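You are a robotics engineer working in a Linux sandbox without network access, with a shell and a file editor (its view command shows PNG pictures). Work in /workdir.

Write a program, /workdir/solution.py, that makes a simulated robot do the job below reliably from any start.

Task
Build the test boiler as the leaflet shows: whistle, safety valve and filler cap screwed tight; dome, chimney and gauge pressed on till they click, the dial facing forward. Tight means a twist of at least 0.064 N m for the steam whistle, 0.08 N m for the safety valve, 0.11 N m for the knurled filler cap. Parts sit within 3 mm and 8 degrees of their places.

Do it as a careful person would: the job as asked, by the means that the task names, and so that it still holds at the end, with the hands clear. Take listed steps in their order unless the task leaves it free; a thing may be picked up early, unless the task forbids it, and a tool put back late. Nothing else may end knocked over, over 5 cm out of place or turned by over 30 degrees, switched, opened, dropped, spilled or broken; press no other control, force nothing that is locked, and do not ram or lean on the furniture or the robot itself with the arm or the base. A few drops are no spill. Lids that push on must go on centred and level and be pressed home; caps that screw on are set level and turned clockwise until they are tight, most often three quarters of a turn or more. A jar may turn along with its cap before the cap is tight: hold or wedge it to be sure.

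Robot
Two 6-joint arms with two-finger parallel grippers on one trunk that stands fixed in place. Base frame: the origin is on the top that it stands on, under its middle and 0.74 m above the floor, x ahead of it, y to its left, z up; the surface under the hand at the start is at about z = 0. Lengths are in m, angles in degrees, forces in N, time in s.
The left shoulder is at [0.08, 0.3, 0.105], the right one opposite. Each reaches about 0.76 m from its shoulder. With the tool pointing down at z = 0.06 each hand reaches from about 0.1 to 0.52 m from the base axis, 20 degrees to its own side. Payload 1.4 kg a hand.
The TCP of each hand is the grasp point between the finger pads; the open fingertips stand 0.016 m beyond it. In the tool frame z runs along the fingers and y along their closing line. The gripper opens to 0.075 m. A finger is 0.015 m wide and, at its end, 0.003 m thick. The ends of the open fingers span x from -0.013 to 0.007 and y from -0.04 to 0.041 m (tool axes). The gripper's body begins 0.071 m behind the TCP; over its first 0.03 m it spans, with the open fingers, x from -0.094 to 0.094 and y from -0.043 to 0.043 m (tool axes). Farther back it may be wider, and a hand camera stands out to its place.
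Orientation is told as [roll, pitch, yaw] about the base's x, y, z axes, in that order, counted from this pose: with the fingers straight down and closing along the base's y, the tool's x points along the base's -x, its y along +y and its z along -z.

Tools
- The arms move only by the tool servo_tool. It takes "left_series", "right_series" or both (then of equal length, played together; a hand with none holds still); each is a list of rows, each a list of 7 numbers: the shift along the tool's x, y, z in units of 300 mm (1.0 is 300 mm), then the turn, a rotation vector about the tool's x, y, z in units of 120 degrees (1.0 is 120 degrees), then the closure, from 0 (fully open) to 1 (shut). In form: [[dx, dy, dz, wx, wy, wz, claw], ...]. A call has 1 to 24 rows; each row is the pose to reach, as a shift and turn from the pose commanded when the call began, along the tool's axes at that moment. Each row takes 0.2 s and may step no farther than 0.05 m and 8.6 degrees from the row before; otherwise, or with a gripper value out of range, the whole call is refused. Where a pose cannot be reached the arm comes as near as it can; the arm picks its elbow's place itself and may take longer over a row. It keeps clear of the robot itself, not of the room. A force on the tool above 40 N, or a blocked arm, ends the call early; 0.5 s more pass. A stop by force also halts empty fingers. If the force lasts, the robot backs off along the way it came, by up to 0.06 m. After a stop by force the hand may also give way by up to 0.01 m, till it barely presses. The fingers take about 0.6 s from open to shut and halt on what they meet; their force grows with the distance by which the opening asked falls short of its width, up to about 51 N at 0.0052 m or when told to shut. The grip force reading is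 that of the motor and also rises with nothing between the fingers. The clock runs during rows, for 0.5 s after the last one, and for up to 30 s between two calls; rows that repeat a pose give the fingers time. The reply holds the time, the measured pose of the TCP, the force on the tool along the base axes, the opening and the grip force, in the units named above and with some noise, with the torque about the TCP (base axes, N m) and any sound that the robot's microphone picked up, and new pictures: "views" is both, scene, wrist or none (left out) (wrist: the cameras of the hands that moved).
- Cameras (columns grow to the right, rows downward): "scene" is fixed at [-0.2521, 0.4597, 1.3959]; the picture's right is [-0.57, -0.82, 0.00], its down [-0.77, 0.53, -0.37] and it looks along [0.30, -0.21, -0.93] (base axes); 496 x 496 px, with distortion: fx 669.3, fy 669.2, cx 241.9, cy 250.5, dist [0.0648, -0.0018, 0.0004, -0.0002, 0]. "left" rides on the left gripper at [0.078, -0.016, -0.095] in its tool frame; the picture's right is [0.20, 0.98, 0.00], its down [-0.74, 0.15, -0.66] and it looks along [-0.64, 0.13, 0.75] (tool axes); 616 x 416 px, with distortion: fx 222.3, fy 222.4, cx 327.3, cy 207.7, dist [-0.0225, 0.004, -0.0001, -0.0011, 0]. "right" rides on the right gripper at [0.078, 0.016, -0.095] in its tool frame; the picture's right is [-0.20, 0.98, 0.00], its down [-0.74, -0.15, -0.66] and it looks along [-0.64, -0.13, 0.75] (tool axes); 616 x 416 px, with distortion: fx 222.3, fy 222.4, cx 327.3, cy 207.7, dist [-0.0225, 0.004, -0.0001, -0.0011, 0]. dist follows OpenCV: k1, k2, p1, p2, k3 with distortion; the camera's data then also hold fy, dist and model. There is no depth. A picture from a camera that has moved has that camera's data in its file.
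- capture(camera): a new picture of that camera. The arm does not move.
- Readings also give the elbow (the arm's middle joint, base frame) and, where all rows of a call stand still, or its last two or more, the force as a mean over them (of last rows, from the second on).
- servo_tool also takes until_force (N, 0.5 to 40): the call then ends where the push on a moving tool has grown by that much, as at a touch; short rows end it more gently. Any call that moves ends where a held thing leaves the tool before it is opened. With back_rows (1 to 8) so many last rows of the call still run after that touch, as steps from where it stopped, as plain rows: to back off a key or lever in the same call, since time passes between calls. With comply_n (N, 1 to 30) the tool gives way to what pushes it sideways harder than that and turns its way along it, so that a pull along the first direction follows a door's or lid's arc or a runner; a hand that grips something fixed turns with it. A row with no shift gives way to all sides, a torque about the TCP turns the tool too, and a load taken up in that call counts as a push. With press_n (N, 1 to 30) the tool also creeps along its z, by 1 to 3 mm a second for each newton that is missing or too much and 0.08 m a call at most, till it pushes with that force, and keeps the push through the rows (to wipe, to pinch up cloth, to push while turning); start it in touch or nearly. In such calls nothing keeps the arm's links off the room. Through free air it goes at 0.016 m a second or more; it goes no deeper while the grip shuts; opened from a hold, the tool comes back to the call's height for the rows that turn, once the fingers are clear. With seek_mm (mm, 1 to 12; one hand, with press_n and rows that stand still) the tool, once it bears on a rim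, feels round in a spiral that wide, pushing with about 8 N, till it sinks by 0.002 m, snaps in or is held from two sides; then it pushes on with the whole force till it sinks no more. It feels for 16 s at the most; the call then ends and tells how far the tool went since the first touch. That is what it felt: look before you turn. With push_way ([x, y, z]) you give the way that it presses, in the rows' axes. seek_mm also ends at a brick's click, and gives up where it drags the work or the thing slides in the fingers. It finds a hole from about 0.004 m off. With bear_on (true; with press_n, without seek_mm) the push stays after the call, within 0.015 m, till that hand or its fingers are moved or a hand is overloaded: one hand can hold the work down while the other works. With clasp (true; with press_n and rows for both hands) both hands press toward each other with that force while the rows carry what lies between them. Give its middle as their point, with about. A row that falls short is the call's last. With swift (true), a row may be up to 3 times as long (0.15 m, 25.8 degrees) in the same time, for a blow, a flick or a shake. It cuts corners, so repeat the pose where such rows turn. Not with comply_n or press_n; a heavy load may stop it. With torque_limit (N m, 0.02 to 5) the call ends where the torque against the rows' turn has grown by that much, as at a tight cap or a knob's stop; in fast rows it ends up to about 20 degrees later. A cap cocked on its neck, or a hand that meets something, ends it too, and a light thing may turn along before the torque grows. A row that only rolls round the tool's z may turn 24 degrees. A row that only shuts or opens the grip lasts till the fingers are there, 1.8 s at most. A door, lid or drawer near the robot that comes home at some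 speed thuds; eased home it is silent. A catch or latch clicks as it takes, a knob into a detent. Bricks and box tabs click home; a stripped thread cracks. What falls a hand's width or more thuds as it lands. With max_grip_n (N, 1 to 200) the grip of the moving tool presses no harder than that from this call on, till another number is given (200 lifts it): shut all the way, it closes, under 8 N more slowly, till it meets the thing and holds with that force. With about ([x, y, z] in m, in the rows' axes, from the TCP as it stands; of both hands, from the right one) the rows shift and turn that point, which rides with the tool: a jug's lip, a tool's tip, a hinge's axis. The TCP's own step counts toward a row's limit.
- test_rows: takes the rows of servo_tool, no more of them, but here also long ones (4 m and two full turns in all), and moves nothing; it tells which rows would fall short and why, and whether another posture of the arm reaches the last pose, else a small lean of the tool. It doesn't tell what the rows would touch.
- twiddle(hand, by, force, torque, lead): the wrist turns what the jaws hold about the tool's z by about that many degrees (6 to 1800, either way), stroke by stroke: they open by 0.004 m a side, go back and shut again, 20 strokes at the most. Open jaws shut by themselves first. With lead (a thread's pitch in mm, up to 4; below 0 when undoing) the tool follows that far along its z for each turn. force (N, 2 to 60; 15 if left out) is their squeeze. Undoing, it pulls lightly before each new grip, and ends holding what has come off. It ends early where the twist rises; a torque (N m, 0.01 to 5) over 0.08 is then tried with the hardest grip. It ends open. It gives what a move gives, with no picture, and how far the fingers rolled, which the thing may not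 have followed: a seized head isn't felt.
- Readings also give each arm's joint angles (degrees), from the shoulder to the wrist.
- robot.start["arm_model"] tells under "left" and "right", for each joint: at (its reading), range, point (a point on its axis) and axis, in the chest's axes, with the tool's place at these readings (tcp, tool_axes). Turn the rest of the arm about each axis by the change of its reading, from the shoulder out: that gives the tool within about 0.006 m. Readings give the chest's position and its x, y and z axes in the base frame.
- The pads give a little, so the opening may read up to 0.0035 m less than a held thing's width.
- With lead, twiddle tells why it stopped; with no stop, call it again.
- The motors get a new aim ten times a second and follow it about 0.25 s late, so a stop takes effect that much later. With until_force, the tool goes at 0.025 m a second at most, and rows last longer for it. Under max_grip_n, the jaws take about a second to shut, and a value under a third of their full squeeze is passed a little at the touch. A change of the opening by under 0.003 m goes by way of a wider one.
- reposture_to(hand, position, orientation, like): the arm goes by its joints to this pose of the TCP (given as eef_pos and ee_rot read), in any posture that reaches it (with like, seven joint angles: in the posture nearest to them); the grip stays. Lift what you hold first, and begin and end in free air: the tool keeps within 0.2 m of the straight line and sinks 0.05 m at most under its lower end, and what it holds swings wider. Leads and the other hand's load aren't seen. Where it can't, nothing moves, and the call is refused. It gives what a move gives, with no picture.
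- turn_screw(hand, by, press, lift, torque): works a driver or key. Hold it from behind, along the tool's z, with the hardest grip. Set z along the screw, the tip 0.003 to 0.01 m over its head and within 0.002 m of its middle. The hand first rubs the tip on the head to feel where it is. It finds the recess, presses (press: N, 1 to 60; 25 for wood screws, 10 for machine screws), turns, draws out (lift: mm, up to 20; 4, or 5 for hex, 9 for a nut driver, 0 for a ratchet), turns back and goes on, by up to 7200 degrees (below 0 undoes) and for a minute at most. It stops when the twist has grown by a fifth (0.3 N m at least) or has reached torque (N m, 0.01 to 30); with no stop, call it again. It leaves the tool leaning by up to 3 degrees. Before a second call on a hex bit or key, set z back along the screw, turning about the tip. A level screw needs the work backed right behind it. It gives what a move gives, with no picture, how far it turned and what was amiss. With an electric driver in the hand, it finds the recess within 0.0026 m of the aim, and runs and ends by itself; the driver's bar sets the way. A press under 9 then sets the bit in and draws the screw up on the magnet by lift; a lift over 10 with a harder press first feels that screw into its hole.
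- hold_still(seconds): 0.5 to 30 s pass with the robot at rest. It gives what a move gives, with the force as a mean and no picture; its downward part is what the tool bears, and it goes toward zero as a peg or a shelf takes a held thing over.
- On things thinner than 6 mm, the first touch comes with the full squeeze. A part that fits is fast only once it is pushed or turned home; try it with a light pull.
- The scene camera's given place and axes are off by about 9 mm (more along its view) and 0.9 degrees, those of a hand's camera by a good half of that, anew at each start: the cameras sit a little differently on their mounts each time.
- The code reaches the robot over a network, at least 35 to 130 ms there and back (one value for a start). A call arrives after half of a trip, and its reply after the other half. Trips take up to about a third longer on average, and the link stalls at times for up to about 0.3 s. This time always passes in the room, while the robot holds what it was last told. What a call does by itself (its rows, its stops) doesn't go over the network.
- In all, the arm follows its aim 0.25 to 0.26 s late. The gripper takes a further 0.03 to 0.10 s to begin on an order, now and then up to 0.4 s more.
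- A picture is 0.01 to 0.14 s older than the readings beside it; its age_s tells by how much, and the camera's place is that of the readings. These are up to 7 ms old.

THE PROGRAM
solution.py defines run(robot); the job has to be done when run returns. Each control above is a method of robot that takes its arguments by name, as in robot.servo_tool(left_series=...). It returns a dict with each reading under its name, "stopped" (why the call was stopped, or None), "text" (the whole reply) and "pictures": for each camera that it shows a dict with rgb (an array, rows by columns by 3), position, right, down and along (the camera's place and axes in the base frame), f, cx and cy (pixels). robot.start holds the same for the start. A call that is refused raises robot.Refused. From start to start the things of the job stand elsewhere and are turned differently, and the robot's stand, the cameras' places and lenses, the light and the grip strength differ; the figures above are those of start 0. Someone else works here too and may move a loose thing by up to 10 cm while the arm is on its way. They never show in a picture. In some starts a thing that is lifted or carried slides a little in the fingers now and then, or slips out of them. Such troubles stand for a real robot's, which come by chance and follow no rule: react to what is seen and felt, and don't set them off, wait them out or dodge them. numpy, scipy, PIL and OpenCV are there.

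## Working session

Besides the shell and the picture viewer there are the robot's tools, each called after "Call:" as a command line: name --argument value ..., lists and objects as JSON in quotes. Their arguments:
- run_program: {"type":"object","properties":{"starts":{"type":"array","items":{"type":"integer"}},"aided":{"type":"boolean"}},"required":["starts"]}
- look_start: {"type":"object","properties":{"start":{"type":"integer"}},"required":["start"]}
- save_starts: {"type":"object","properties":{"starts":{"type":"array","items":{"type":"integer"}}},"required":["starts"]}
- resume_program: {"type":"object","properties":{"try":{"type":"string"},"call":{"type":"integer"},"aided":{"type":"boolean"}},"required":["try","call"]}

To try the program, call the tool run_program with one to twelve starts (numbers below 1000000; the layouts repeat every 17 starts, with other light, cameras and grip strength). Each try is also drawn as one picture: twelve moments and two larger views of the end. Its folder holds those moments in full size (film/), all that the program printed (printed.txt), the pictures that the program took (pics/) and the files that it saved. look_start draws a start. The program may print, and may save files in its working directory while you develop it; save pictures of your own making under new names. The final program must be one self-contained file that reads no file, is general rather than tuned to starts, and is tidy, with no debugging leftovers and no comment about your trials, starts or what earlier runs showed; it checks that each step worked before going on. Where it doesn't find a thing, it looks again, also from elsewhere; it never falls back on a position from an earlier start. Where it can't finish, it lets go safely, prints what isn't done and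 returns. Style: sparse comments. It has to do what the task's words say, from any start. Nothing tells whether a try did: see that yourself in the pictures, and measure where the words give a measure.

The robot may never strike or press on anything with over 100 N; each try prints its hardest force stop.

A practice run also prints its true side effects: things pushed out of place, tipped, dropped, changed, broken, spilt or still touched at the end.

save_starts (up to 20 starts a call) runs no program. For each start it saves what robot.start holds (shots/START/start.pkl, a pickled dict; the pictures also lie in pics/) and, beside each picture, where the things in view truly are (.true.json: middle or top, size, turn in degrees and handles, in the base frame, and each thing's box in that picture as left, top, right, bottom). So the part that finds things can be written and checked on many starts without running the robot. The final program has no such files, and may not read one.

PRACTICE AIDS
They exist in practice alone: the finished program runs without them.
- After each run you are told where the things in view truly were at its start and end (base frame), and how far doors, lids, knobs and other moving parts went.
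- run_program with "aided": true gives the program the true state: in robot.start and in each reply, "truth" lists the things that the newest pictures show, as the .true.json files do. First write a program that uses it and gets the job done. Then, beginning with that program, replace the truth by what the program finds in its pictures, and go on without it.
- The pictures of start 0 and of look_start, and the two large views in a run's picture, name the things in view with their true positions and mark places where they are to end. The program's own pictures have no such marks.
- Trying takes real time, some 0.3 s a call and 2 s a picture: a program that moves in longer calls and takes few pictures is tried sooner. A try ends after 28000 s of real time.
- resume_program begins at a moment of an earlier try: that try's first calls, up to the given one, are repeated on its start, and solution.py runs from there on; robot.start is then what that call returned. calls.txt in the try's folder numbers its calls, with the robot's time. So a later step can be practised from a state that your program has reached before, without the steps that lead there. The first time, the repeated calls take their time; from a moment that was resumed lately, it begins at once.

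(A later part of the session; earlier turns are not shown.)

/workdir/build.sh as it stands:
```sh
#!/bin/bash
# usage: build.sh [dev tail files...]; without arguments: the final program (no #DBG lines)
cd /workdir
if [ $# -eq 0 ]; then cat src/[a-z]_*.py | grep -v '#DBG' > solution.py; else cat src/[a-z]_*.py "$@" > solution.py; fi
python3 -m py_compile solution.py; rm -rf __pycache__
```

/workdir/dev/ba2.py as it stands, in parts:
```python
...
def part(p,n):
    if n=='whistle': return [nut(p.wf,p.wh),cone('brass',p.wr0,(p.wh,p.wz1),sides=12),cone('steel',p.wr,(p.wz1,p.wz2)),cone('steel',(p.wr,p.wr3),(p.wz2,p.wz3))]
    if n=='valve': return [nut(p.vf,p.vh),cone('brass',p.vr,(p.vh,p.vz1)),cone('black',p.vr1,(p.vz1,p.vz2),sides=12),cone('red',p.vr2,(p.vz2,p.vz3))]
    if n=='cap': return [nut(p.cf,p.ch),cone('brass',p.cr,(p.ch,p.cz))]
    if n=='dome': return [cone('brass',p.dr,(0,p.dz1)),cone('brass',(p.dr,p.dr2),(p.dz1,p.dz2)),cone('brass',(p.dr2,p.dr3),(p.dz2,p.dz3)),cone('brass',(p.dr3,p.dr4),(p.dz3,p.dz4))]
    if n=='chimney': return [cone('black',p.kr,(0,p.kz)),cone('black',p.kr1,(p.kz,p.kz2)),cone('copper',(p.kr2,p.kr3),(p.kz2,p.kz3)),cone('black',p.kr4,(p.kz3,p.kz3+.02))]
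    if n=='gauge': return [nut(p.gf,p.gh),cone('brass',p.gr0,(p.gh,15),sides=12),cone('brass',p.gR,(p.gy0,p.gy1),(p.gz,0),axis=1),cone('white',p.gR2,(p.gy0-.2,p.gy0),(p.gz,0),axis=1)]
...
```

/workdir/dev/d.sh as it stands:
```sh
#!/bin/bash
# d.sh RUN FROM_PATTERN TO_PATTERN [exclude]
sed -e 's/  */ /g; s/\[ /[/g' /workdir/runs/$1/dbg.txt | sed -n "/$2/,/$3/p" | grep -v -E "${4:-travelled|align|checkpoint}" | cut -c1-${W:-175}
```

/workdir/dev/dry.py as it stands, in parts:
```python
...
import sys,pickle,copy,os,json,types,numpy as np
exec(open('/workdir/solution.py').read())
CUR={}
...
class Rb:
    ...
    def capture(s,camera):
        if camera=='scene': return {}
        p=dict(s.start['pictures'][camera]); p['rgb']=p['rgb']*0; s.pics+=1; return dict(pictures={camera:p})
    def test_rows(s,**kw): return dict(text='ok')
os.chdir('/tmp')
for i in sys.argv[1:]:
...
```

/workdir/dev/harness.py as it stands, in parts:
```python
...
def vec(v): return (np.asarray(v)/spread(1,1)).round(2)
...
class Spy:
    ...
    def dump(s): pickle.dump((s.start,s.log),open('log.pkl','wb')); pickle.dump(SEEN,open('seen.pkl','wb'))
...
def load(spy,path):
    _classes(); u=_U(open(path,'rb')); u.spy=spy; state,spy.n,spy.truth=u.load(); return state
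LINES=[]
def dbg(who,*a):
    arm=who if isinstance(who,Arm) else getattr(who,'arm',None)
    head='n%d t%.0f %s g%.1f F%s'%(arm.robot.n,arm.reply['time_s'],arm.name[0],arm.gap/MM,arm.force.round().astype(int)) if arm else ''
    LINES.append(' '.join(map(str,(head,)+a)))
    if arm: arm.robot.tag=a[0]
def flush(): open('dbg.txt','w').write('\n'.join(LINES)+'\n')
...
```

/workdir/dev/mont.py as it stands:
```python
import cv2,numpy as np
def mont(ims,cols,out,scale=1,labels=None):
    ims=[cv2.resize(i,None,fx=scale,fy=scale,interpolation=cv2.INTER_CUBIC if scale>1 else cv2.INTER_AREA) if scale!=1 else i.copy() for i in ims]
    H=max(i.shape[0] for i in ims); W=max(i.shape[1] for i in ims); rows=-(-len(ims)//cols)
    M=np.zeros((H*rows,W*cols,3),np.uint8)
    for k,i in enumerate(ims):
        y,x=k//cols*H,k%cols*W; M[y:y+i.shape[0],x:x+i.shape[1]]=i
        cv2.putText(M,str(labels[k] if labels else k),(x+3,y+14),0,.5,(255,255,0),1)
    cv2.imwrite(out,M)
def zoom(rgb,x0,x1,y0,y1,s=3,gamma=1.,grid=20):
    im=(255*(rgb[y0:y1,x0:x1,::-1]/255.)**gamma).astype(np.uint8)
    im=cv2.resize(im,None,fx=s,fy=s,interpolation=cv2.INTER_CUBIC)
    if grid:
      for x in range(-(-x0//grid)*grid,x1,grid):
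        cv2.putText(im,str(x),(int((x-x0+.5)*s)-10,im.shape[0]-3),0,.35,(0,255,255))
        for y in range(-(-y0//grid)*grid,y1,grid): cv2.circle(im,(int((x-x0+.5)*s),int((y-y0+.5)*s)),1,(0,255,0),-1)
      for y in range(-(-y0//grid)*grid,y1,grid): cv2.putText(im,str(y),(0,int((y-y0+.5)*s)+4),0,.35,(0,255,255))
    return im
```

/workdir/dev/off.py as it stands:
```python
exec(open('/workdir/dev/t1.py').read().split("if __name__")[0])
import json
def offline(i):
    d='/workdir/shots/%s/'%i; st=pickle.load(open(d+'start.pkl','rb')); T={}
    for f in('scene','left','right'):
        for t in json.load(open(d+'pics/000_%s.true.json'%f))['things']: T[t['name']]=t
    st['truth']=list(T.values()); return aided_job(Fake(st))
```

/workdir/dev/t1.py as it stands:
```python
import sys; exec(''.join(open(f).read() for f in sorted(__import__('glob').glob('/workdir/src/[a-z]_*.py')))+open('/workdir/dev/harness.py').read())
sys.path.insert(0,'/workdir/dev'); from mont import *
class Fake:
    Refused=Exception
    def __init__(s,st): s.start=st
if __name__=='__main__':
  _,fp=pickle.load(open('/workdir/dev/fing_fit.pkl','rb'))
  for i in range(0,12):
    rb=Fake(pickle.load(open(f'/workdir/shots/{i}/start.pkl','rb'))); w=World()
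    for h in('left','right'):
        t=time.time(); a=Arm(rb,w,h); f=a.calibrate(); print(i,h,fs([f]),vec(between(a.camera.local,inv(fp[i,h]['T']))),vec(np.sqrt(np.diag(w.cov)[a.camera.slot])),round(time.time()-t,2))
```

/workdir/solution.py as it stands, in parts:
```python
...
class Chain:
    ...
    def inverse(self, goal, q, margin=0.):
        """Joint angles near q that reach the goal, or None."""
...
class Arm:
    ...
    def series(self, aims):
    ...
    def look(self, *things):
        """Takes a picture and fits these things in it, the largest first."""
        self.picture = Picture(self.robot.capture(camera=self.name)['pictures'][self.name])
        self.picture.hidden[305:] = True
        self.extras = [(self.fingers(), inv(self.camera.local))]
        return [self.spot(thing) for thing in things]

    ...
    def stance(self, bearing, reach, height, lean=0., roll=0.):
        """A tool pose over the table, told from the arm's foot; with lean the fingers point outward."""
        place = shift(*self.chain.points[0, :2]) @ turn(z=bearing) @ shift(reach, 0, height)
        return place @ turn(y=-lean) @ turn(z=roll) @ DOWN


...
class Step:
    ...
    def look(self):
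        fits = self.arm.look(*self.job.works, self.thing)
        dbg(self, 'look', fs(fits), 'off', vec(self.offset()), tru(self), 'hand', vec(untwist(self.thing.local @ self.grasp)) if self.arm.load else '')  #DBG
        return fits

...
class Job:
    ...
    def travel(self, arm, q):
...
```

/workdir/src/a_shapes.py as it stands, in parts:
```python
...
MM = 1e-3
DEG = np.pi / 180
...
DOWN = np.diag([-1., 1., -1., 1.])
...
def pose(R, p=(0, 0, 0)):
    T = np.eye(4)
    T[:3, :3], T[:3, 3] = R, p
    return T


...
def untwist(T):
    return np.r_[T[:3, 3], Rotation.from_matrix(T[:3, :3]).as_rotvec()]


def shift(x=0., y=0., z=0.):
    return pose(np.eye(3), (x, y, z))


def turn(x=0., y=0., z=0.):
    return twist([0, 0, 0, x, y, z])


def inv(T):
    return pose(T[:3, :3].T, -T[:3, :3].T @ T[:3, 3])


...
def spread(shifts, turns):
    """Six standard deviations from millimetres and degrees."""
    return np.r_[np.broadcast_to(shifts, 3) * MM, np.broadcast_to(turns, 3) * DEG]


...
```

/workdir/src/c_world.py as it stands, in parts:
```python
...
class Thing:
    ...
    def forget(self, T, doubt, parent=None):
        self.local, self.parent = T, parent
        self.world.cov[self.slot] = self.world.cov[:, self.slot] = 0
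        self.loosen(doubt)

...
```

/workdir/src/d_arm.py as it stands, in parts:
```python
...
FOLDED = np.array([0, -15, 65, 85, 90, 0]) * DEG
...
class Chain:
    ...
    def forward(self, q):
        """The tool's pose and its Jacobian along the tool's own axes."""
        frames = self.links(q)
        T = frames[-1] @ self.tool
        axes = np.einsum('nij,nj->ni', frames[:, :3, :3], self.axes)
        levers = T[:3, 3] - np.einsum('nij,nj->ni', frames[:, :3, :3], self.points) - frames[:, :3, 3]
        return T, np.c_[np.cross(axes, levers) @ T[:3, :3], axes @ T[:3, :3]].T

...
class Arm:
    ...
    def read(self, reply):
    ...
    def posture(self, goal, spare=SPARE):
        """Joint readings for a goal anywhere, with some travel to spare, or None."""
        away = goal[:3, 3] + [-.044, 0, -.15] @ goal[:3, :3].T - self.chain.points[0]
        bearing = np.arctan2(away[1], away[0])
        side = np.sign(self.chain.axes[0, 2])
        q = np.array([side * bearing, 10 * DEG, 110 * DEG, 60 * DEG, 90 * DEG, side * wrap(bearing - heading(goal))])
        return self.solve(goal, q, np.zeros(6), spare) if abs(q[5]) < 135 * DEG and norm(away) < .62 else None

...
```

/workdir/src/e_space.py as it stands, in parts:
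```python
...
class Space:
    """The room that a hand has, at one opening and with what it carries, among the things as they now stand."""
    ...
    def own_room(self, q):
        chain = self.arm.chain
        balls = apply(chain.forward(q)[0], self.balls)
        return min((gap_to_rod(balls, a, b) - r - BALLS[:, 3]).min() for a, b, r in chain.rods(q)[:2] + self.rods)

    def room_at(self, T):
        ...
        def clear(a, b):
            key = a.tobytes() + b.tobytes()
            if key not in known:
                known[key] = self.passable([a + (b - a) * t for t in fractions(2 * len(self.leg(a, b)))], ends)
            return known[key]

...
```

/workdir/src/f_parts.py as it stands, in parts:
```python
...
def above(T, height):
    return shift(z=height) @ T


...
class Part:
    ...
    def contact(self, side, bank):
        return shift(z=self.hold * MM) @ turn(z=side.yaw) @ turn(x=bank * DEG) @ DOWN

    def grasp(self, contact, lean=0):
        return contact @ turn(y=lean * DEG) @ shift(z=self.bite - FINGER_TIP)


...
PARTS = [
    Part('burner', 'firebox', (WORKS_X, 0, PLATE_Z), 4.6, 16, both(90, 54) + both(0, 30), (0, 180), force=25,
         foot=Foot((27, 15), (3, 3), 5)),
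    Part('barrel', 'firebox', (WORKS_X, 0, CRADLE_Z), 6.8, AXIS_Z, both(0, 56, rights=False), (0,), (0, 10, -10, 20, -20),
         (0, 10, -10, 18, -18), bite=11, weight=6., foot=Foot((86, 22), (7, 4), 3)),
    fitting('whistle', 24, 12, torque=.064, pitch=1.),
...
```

View /workdir/v/a.png

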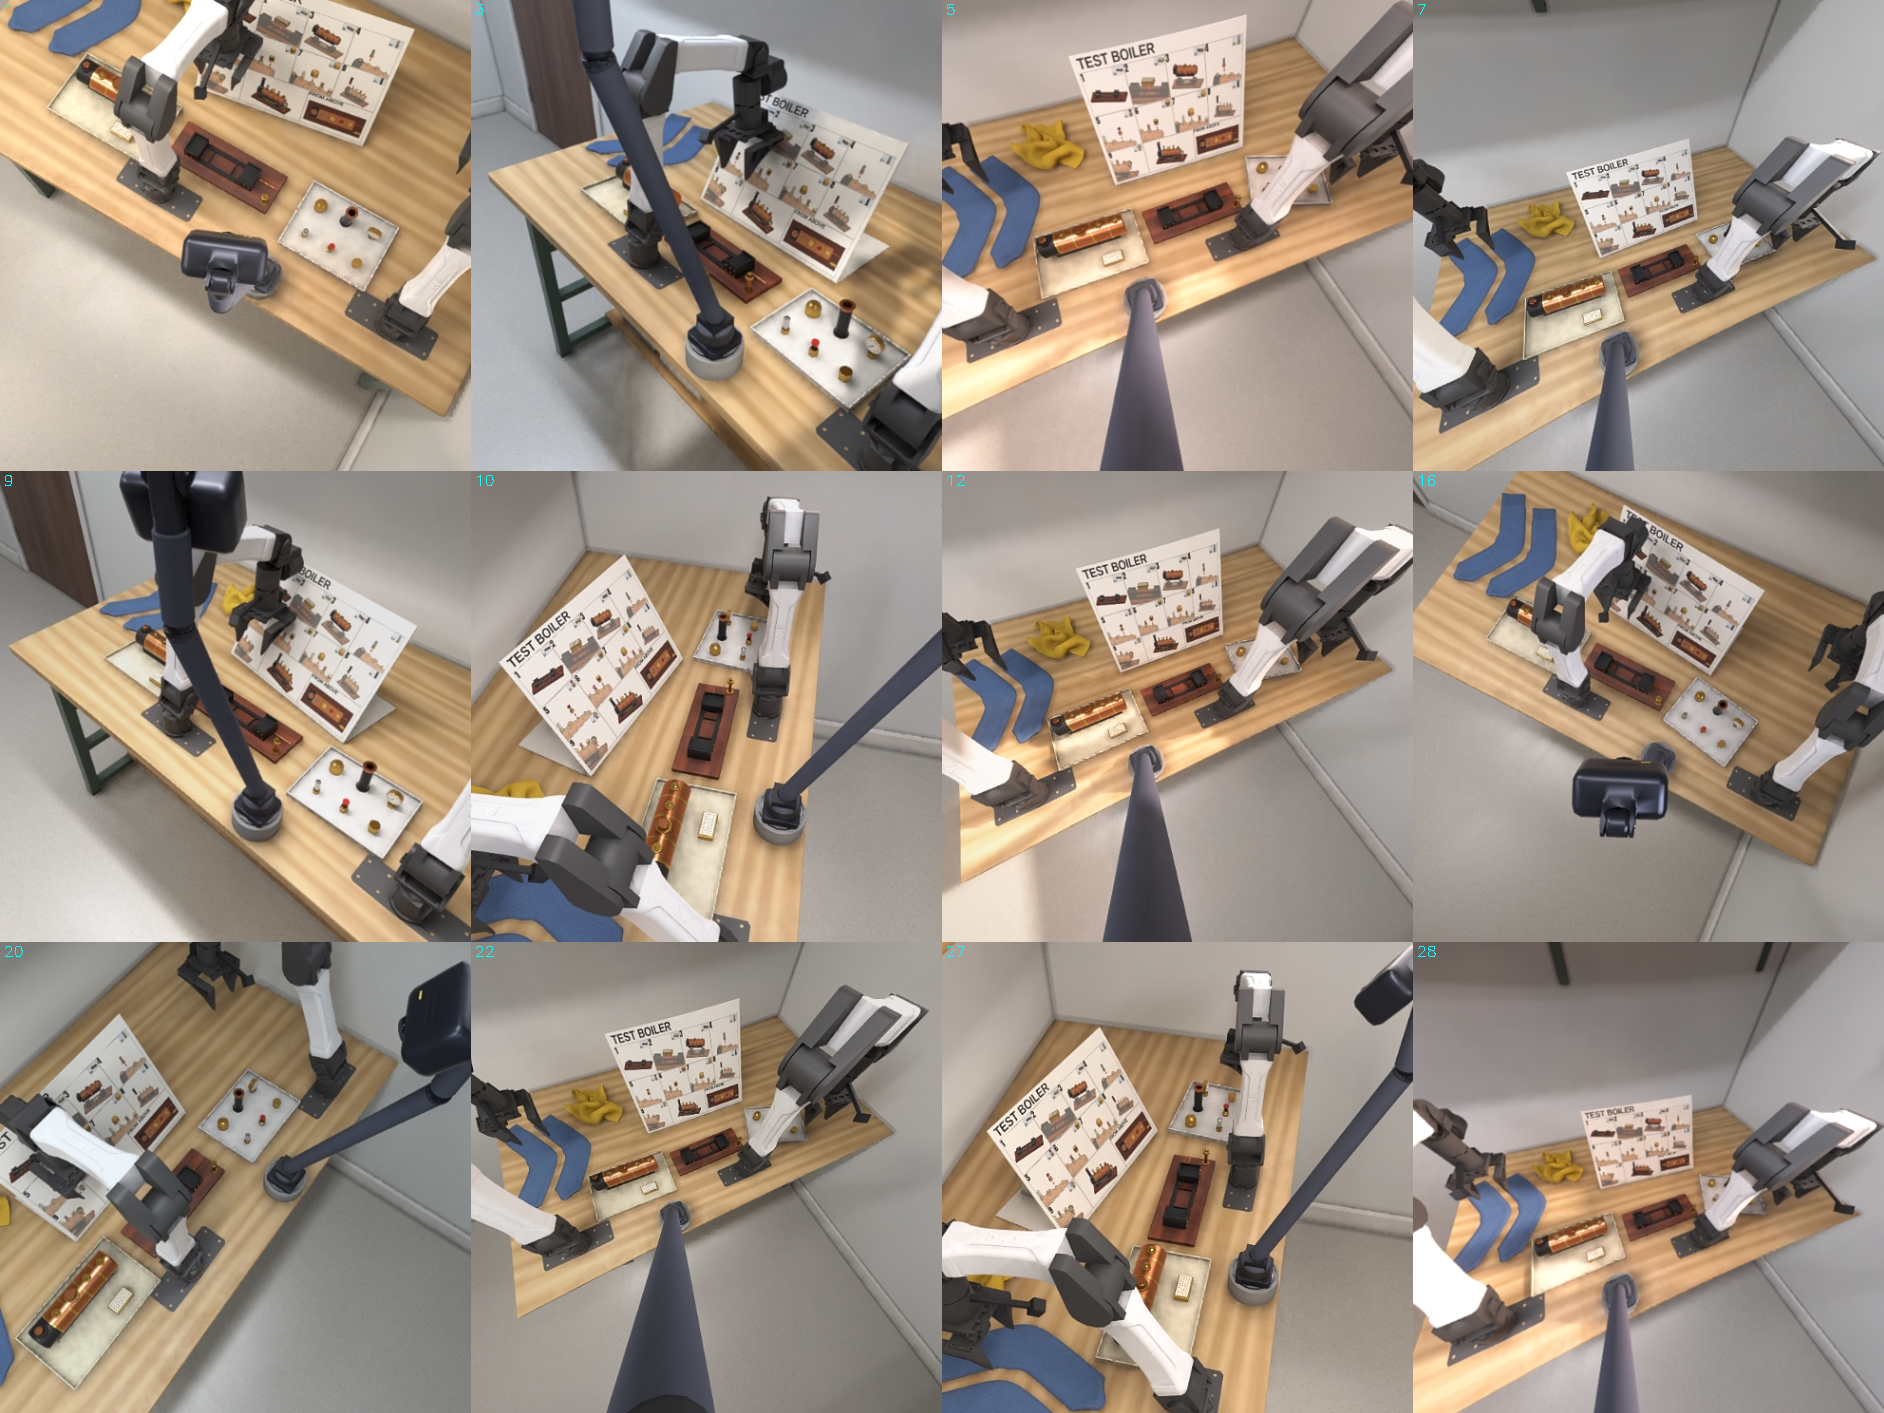

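```bash
cd /workdir; export OMP_NUM_THREADS=1; cat > /tmp/a.py <<'E'
exec(open('/workdir/dev/off.py').read())
rb,job=offline(0); a=job.arms[0]; print(a.chain.limits/DEG, a.chain.forward(FOLDED)[0][:3,3]); job.things.clear(); sp=Space(a,.075)
for x,y,hd,tilt in((.22,.3,45,0),(.2,.3,45,10),(.2,.3,45,20),(.22,.3,0,12),(.2,.3,0,12),(.18,.33,50,0),(.165,.153,0,0),(.165,.04,0,0),(.2,.153,0,12),(.2,.04,0,12),(.22,.3,80,0),(.2,.3,80,0)):
    for z in(.19,.18,.17,.16,.15,.14,.13):
        T=shift(x,y,z)@turn(z=hd*DEG)@turn(y=tilt*DEG)@DOWN; q=a.posture(T)
        if q is not None: print(x,y,hd,tilt,z,q/DEG,'own %.0f'%(sp.own_room(q)/MM),(T@a.camera.local)[:3,3]/MM); break
    else: print(x,y,hd,tilt,None)
rb,job=offline(5); a=job.arms[1]; part=PARTS[-1]; th=job.things
for p in PARTS[:-1]: th[p.name].forget(p.seat,spread(1,1),th[p.base])
seat=th['firebox'].pose@part.seat; print(seat[:3,3])
for side in part.sides:
    sp=Space(a,side.width+part.release,without=[th['gauge']])
    for bank in part.__dict__.get('banks',(0,24,-24,35,-35)):
        s=''
        for lean in(-50,-40,-30,20,30,40,50,60):
            g=seat@part.grasp(part.contact(side,bank),lean); R=[]
            for h in(0,.014):
                q=a.posture(above(g,h)); R.append(None if q is None else (sp.own_room(q)/MM,sp.room_at(above(g,h))/MM))
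            if None not in R: s+=' %d:(%.0f,%.0f)'%(lean,*np.min(R,0))
        print(round(side.yaw/DEG),bank,s)
E
python3 /tmp/a.py; W=200 dev/d.sh 030_start58 PLAN.gauge NOTHING "align|checkpoint" | head -20
```

```text
[[-148.  173.]
 [ -88.  118.]
 [   2.  175.]
 [ -88.   88.]
 [   2.  178.]
 [-118.  118.]] [0.3  0.3  0.36]
0.22 0.3 45 0 0.15 [ -9.25 -16.89 113.25  83.65  90.    35.75] own 66 [179.36 244.55 236.59]
0.2 0.3 45 10 None
0.2 0.3 45 20 None
0.22 0.3 0 12 None
0.2 0.3 0 12 None
0.18 0.33 50 0 0.13 [-23.27 -24.57 122.64  81.94  90.    26.73] own 32 [144.35 271.22 216.59]
0.165 0.153 0 0 0.15 [ 44.66 -13.47 110.78  82.7   90.    44.66] own 80 [ 97.05 142.53 236.59]
0.165 0.04 0 0 0.16 [60.23  6.4  89.9  83.7  90.   60.22] own 98 [ 97.05  29.53 246.59]
0.2 0.153 0 12 0.13 [ 34.07   0.73 105.94  83.33  83.31  33.49] own 98 [151.54 142.53 228.83]
0.2 0.04 0 12 0.13 [50.11 16.88 87.11 83.78 80.82 49.48] own 142 [151.54  29.53 228.83]
0.22 0.3 80 0 0.14 [-14.5  -21.68 118.66  83.03  90.    65.5 ] own 53 [218.51 231.27 226.59]
0.2 0.3 80 0 0.13 [-16.36 -26.29 123.59  82.72  90.    63.63] own 31 [198.51 231.27 216.59]
[ 0.15 -0.32  0.05]
0 0 
0 24  20:(-24,11)
0 -24 
0 35 
0 -35 
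180 0 
180 24 
180 -24 
180 35 
180 -35 
90 0  -40:(-10,2) -30:(-26,1)
90 24 
90 -24 
90 35 
90 -35 
270 0 
270 24 
270 -24 
270 35 
270 -35 
n672 t1469 r g39.6 F[0 0 -2] PLAN gauge [4.41 -1.91 39. 115.46 -119.84 -35.3 ] 0.0 real 2118
n676 t1476 r g49.0 F[-1 4 -2] travelled [0.1 0.6 -0.5 0.3 0.2 -0.4]
n677 t1476 r g49.0 F[-1 4 -2] sight [0.67 n286 s1.0 g0.00] [22.39 -32.03 51.44 -6.31 3.04 -0.02] err[-1.4 -1.2 -0.7] tilt0
n679 t1482 r g49.0 F[1 -2 1] sight [0.60 n338 s1.8 g0.01] [3.31 1.46 12.97 -0.8 0.28 0.36] err[-1.4 -1.1 -0.7] tilt0
n681 t1484 r g49.0 F[1 0 2] sight [0.58 n358 s2.1 g0.03] [-3.02 -3.24 0.73 0.67 -0.32 -0.21] err[-1.6 -1.2 -0.7] tilt0
n684 t1490 r g49.0 F[0 0 -1] sight [0.55 n361 s2.0 g0.03] [-0.54 -0.95 -0.72 0.33 -0.13 -0.18] err[-1.6 -1.2 -0.7] tilt0
n686 t1492 r g30.4 F[-1 2 0] held [0.61 n338 s1.0] [-0.69 0.26 -0.31 0.66 -0.4 -0.15] err[-1.5 -0.9 -0.2] tilt1 swell 0.004
n690 t1500 r g30.4 F[1 -2 2] travelled [0.9 -0. -0.2 -0.2 -0. 1. ]
n691 t1500 r g30.4 F[1 -2 2] look [0.37 n740 s1.4] [0.12 n1334 s3.6 BAD] [0.67 n336 s0.7 g-0.01] off [12.89 30.59 65.59 7.49 -8.87 -4.84] err[-3.3 -1.3 1.6] tilt12 hand [-0.7 0.27 -0.3 0.7 -0.37 -0.16
n694 t1507 r g30.4 F[1 -1 1] look [0.12 n1244 s1.3 BAD] [0.05 n1493 s1.4 BAD] [0.63 n337 s0.6 g-0.00] off [0.92 5.34 20.36 0.52 -2.52 -0.36] err[-1.1 -1.9 1.6] tilt4 hand [-0.7 0.27 -0.3 0.7 -0.37 -0.
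n696 t1510 r g30.4 F[1 0 1] look [0.11 n1257 s1.0 BAD] [0.03 n1492 s1.7 BAD] [0.63 n337 s0.7 g-0.01] off [1.86 1.42 13.63 -0.31 -0.45 0.16] err[-1.7 -1.7 1.9] tilt2 hand [-0.7 0.27 -0.3 0.7 -0.37 -0.1
n697 t1512 r g30.4 F[0 -2 2] STOP ["right hand out of reach, approached as far as the arm can: row 1 (row 1: the arm would meet the robot's body; short by 0.004 m and 2.0 degrees)"]
 TROUBLE the right arm was stopped
 TRUE gauge [0.155, -0.321, 0.086] yaw -90.0 tilt 3 z [0.063, 0.11] | firebox [0.185, -0.205, 0.03] yaw -90.0 tilt 0 z [0.0, 0.06] |
n704 t1528 r g30.4 F[-2 5 -2] travelled [-0. 0.5 -0.3 0.5 0.4 0.1]
n712 t1544 r g48.4 F[-1 -1 -2] travelled [0.1 0.3 0.8 -0.3 0.6 0.2]
```

```bash
cd /workdir; export OMP_NUM_THREADS=1; cat > /tmp/a.py <<'E'
exec(open('/workdir/dev/off.py').read())
rb,job=offline(5); a=job.arms[1]; part=PARTS[-1]; th=job.things
for p in PARTS[:-1]: th[p.name].forget(p.seat,spread(1,1),th[p.base])
seat=th['firebox'].pose@part.seat; print(seat[:3,3]/MM, a.chain.points/MM)
lim=a.chain.limits.copy(); a.chain.limits=lim+np.array([-30,30])*DEG
for side in part.sides:
    sp=Space(a,side.width+part.release,without=[th['gauge']])
    for bank in((0,) if side.rights else(0,12,-12,24,-24,36,-36,48,-48)):
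        s=''
        for lean in(-60,-50,-40,-30,-20,0,10,20,30,40,50,60):
            g=seat@part.grasp(part.contact(side,bank),lean); R=[]
            for h in(0,.014):
                q=a.posture(above(g,h)); R.append(None if q is None else (sp.own_room(q)/MM,sp.room_at(above(g,h))/MM,np.minimum(q-lim[:,0],lim[:,1]-q).min()/DEG,np.minimum(q-lim[:,0],lim[:,1]-q).argmin()))
            if None not in R and np.min(R,0)[0]>-30 and np.min(R,0)[2]>-12: s+=' %d:(%.0f,%.0f,%.0f j%d)'%(lean,*np.min(R,0))
        print(round(side.yaw/DEG),bank,s)
st,log=pickle.load(open('runs/030_start58/log.pkl','rb')); j,s=load(Spy(Fake(st)),'runs/030_start58/gauge_held.ck'); print(s.side.yaw/DEG,vec(untwist(inv(shift(z=.0291)@turn(z=s.side.yaw)@DOWN)@s.grasp)),log[696][2]['right_joint angles'],log[696][2]['right_eef_pos'],log[696][2]['right_ee_rot'])
E
python3 /tmp/a.py
```

```text
[ 154.85 -324.     52.  ] [[  60.  -300.    64.2]
 [  63.8 -319.6  105.1]
 [  65.5 -328.4  369. ]
 [ 112.7 -575.8  355.8]
 [ 119.8 -613.2  281. ]
 [ 112.2 -573.7  246.5]]
0 0  -40:(-23,-13,-10 j3) -30:(-20,-7,-4 j3) -20:(-16,2,2 j3) 0:(-14,16,6 j3) 10:(-12,15,5 j3) 20:(-10,14,4 j3) 30:(-9,14,2 j3) 40:(-7,14,1 j3) 50:(-7,14,-1 j3) 60:(-6,13,-3 j3)
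180 0  -20:(-11,8,-4 j3) 0:(-16,-3,2 j3) 10:(-19,-4,3 j3) 20:(-23,-4,2 j3) 30:(-26,-9,2 j3) 40:(-27,-16,1 j3) 50:(-27,-27,1 j3) 60:(-27,-28,1 j3)
90 0  -40:(-10,2,7 j3) -30:(-26,1,14 j3) -20:(-26,1,13 j3) 0:(-11,-1,9 j3) 10:(-4,-1,6 j3) 20:(3,-3,3 j3) 30:(8,-3,0 j3) 40:(12,-5,-3 j3) 50:(15,-5,-6 j3) 60:(17,-7,-9 j3)
90 12  -40:(-12,3,-2 j3) -30:(-1,2,7 j3) -20:(-5,2,9 j3) 0:(-1,2,7 j3) 10:(4,1,5 j3) 20:(8,1,2 j3) 30:(12,-1,-1 j3) 40:(15,-2,-4 j3) 50:(17,-4,-7 j3) 60:(17,-7,-10 j3)
90 -12  -40:(-24,1,9 j3) -30:(-29,-1,13 j3) -20:(-24,-3,13 j3) 0:(-7,-3,9 j3) 10:(1,-5,6 j3) 20:(8,-4,3 j3) 30:(14,-6,-0 j3) 40:(19,-7,-3 j3) 50:(23,-8,-6 j3) 60:(23,-9,-9 j3)
90 24  -40:(-13,5,-5 j3) -30:(-2,4,1 j3) -20:(8,4,4 j3) 0:(14,3,4 j3) 10:(17,2,2 j3) 20:(20,2,-1 j3) 30:(22,1,-3 j3) 40:(20,-1,-6 j3) 50:(17,-4,-9 j3) 60:(12,-7,-11 j3)
90 -24  -40:(-19,-1,-8 j3) -30:(-12,-3,4 j3) -20:(-4,-4,7 j3) 0:(6,-6,6 j3) 10:(13,-8,4 j3) 20:(20,-10,2 j3) 30:(24,-11,-1 j3) 40:(26,-11,-4 j3) 50:(27,-12,-7 j3) 60:(26,-12,-10 j3)
90 36  -50:(-23,6,-11 j3) -40:(-13,7,-6 j3) -30:(-2,7,-3 j3) -20:(7,6,-0 j3) 0:(22,6,-1 j3) 10:(23,5,-2 j3) 20:(22,4,-4 j3) 30:(20,3,-6 j3) 40:(17,2,-8 j3) 50:(12,-2,-11 j3)
90 -36  -40:(-16,-3,-11 j3) -30:(-9,-6,-3 j3) -20:(-0,-8,2 j3) 0:(19,-12,3 j3) 10:(24,-13,1 j3) 20:(25,-15,-1 j3) 30:(26,-15,-3 j3) 40:(28,-16,-6 j3) 50:(29,-16,-9 j3) 60:(28,-16,-12 j3)
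90 48  -50:(-21,4,-10 j3) -40:(-12,4,-8 j3) -30:(-3,4,-6 j3) -20:(6,5,-5 j3) 0:(20,5,-5 j3) 10:(22,5,-6 j3) 20:(19,5,-8 j3) 30:(16,4,-10 j3) 40:(12,4,-11 j3)
90 -48  -40:(-14,-4,-11 j3) -30:(-6,-8,-6 j3) -20:(3,-13,-3 j3) 0:(22,-18,-1 j3) 10:(28,-19,-2 j3) 20:(28,-20,-4 j3) 30:(29,-22,-6 j3) 40:(30,-22,-9 j3) 50:(27,-22,-11 j3)
270 0 
270 12 
270 -12 
270 24 
270 -24 
270 36 
270 -36 
270 48 
270 -48 
90.0 [  1.91  -4.41  -9.9  -23.94  -9.85   2.09] [-41.8, -28.4, 0.0, 132.5, 82.6, 66.4, -39.6] [0.1511, -0.3266, 0.1039] [22.7, -9.5, -5.5]
```

```bash
cd /workdir; export OMP_NUM_THREADS=1; grep -l test_rows dev/*.py; cat dev/x5.py dev/r2.py; python3 - <<'E'
import pickle
st,log=pickle.load(open('/workdir/runs/015_start5/log.pkl','rb'))
t=[l for l in log if l[0]=='test_rows']; print(len(t))
for l in t[:40:13]: print(len(l[1].get('right_series',[])),l[2]['text'][:700],'\n--')
E
```

```text
dev/an.py
dev/dry.py
dev/play.py
dev/shorts.py
dev/x4.py
dev/x5.py
def run(robot):
    rb=Spy(robot); r=robot.start; h='right'
    T0=pose(Rotation.from_euler('xyz',r[h+'_ee_rot'],degrees=True).as_matrix(),r[h+'_eef_pos'])@DOWN
    part=PARTS[-1]
    for k,(yaw,wd) in enumerate(part.sides):
      for claw in (1-wd/75+.0,1-(wd+8)/75):
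        row=[]
        for lean in(-60,-45,-30,-15,0,15,30,45,60):
            G=part.grasps(lean,0)[k][0]
            seat=shift(.1548,-.324,.052)@turn(z=-90*DEG)
            xs=np.arange(40,-9,-4)
            Ts=[shift(.3,-.33,.12)@turn(z=heading(seat@G)/2)@DOWN]+[shift(x*MM)@seat@G for x in xs]
            t=robot.test_rows(**{h+'_series':[[*map(float,between(T0,T)/spread(300,120)),float(claw)] for T in Ts]})['text']
            import re
            if 'fall short:' in t:
                m=re.search(r'\(row (\d+): ([^;]*)',t); i=int(m.group(1))
                row.append('%4s %-5s'%(xs[i-2] if i>1 else 'x',('body' if 'body' in m.group(2) else 'joint' if 'joint' in m.group(2) else 'reach')))
            else: row.append('  ok      ')
        print('%3d %.2f'%(yaw,claw),'|'.join(row))
exec(open('/workdir/dev/play.py').read())
V=play('018_start17')
from mont import mont
B=dict(
whistle=(lambda p:[nut(p.f,p.h1),cone('brass',p.r1,(p.h1,p.h2),sides=12),cone('steel',p.r2,(p.h2,p.h3)),cone('steel',(p.r2,p.r3),(p.h3,39))],dict(f=14,h1=10.2,r1=3,h2=14.5,r2=5.95,h3=35.8,r3=3)),
valve=(lambda p:[nut(p.f,p.h1),cone('brass',p.r1,(p.h1,p.h2)),cone('black',p.r2,(p.h2,p.h3),sides=12),cone('red',p.r3,(p.h3,p.h4))],dict(f=15.6,h1=10.7,r1=7.2,h2=16.2,r2=4.8,h3=28,r3=7,h4=32)),
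cap=(lambda p:[nut(p.f,p.h1),cone('brass',p.r1,(p.h1,p.h2))],dict(f=18.3,h1=9.6,r1=10.7,h2=19)),
dome=(lambda p:[cone('brass',p.r1,(0,p.h1)),cone('brass',(p.r1,p.r2),(p.h1,p.h2)),cone('brass',(p.r2,p.r3),(p.h2,28))],dict(r1=14.8,h1=17.4,r2=13.1,h2=22.5,r3=7)),
chimney=(lambda p:[cone('black',p.r1,(0,p.h1)),cone('black',(p.r1,p.r2),(p.h1,p.h2)),cone('black',p.r2,(p.h2,p.h3)),cone('copper',(p.r3,p.r4),(p.h3,p.h4)),cone('black',p.r5,(p.h4,p.h4+.02))],dict(r1=13.9,h1=.9,r2=10.8,h2=3.9,h3=64,r3=11.1,r4=13.9,h4=72,r5=8)),
gauge=(lambda p:[nut(p.f,p.h1),cone('brass',p.r1,(p.h1,15),sides=12),cone('brass',p.r2,(p.y0,p.y1),(p.z,0),axis=1),cone('white',p.r3,(p.y0-.2,p.y0),(p.z,0),axis=1)],dict(f=15.5,h1=10.2,r1=3,r2=15.4,y0=-6.5,y1=5.4,z=29.4,r3=14.6)))
ims=[]
for n,(b,p0) in B.items():
    vs=[v for v in V if v['name']==n and v['score']>.25]
    for v in vs: v['T']=v['Tf']; v['prior']=spread(.6,(.5,.5,3))
    print(n,len(vs)); sfit(b,p0,vs,sd=1.5)
    vs.sort(key=lambda v:v['T'][2,3])
    for v in vs[:5]:
        im=draw(v,5,6); k=200/max(im.shape[:2]); ims.append(cv2.resize(im,None,fx=k,fy=k,interpolation=cv2.INTER_AREA))
mont(ims,5,'/workdir/v/a.png')
st=pickle.load(open('/workdir/runs/018_start17/log.pkl','rb'))[0]
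for t in st['truth']: print(t['name'],t.get('size'))Traceback (most recent call last):
  File "<stdin>", line 2, in <module>
FileNotFoundError: [Errno 2] No such file or directory: '/workdir/runs/015_start5/log.pkl'
```

```bash
cd /workdir; export OMP_NUM_THREADS=1; cat > dev/x13.py <<'E'
def run(robot):
    rb=Spy(robot); job=Job(rb); lines=[]; rng=np.random.default_rng(int(abs(robot.start['left_wrist_force'][0]*977+robot.start['right_eef_pos'][0]*1e5)))
    try:
        for arm in job.arms:
            for x,y,z,hd in((.22,.3,.14,0),(.22,.3,.14,45),(.22,.3,.135,80),(.2,.24,.14,20),(.165,.153,.145,0),(.165,.04,.155,0),(.2,.17,.15,-50)):
                q=arm.posture(shift(x,y*arm.outward,z)@turn(z=hd*DEG*arm.outward)@DOWN)
                if q is None: dbg(arm,'no posture',x,y); continue
                job.travel(arm,q); arm.look()
        rb.capture(camera='scene')
        job.travel(arm,arm.posture(arm.stance(0,.2,.14)))
        sp=Space(arm,.03); t0=time.time()
        while len(lines)<130 and time.time()-t0<400:
            gauge=rng.random()<.5
            R=turn(z=rng.uniform(-15,15)*DEG)@turn(x=rng.uniform(5,42)*DEG)@DOWN@turn(y=rng.uniform(-22,25)*DEG) if gauge else turn(z=rng.uniform(-100,100)*DEG)@turn(x=rng.uniform(-20,20)*DEG)@DOWN@turn(y=rng.uniform(-25,25)*DEG)
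            y,z=(rng.uniform(-.335,-.31),rng.uniform(.075,.12)) if gauge else (rng.uniform(-.42,-.18),rng.uniform(.02,.15))
            qs=[]; q=None
            for x in np.arange(.26,.06,-.002):
                T=shift(x,y,z)@R; q=arm.posture(T,.5*DEG) if q is None else arm.chain.inverse(T,q,.5*DEG)
                if q is None:
                    if qs: break
                    if x<.2: break
                    continue
                own=sp.own_room(q)
                if own<.024: qs.append(q)
                if len(qs)==23: break
            if len(qs)<8: continue
            arm.opening=rng.choice([.075,.03,.012]); first=arm.chain.inverse(shift(.03)@arm.chain.forward(qs[0])[0],qs[0],-.1)
            if first is None: continue
            lines.append((np.array([first]+qs),arm.opening,robot.test_rows(**arm.series([first]+qs))['text']))
    except Trouble as e: print('trouble',e)
    finally: rb.dump(); flush(); pickle.dump(lines,open('lines.pkl','wb')); print(len(lines))
E
./build.sh dev/harness.py dev/x13.py; timeout 200 python3 - <<'E'
import re
src=open('/workdir/dev/dry.py').read().split("os.chdir")[0]
exec(src.replace("exec(open('/workdir/solution.py').read())","exec(open('/workdir/solution.py').read().replace('len(lines)<130','len(lines)<10'))"))
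os.chdir('/tmp')
for i in(0,5):
    rb=Rb(i); t=time.time(); run(rb); print(time.time()-t,[l for l in LINES if 'no post' in l])
E
```

```text
10
1.4816722869873047 []
10
1.3959734439849854 []
```

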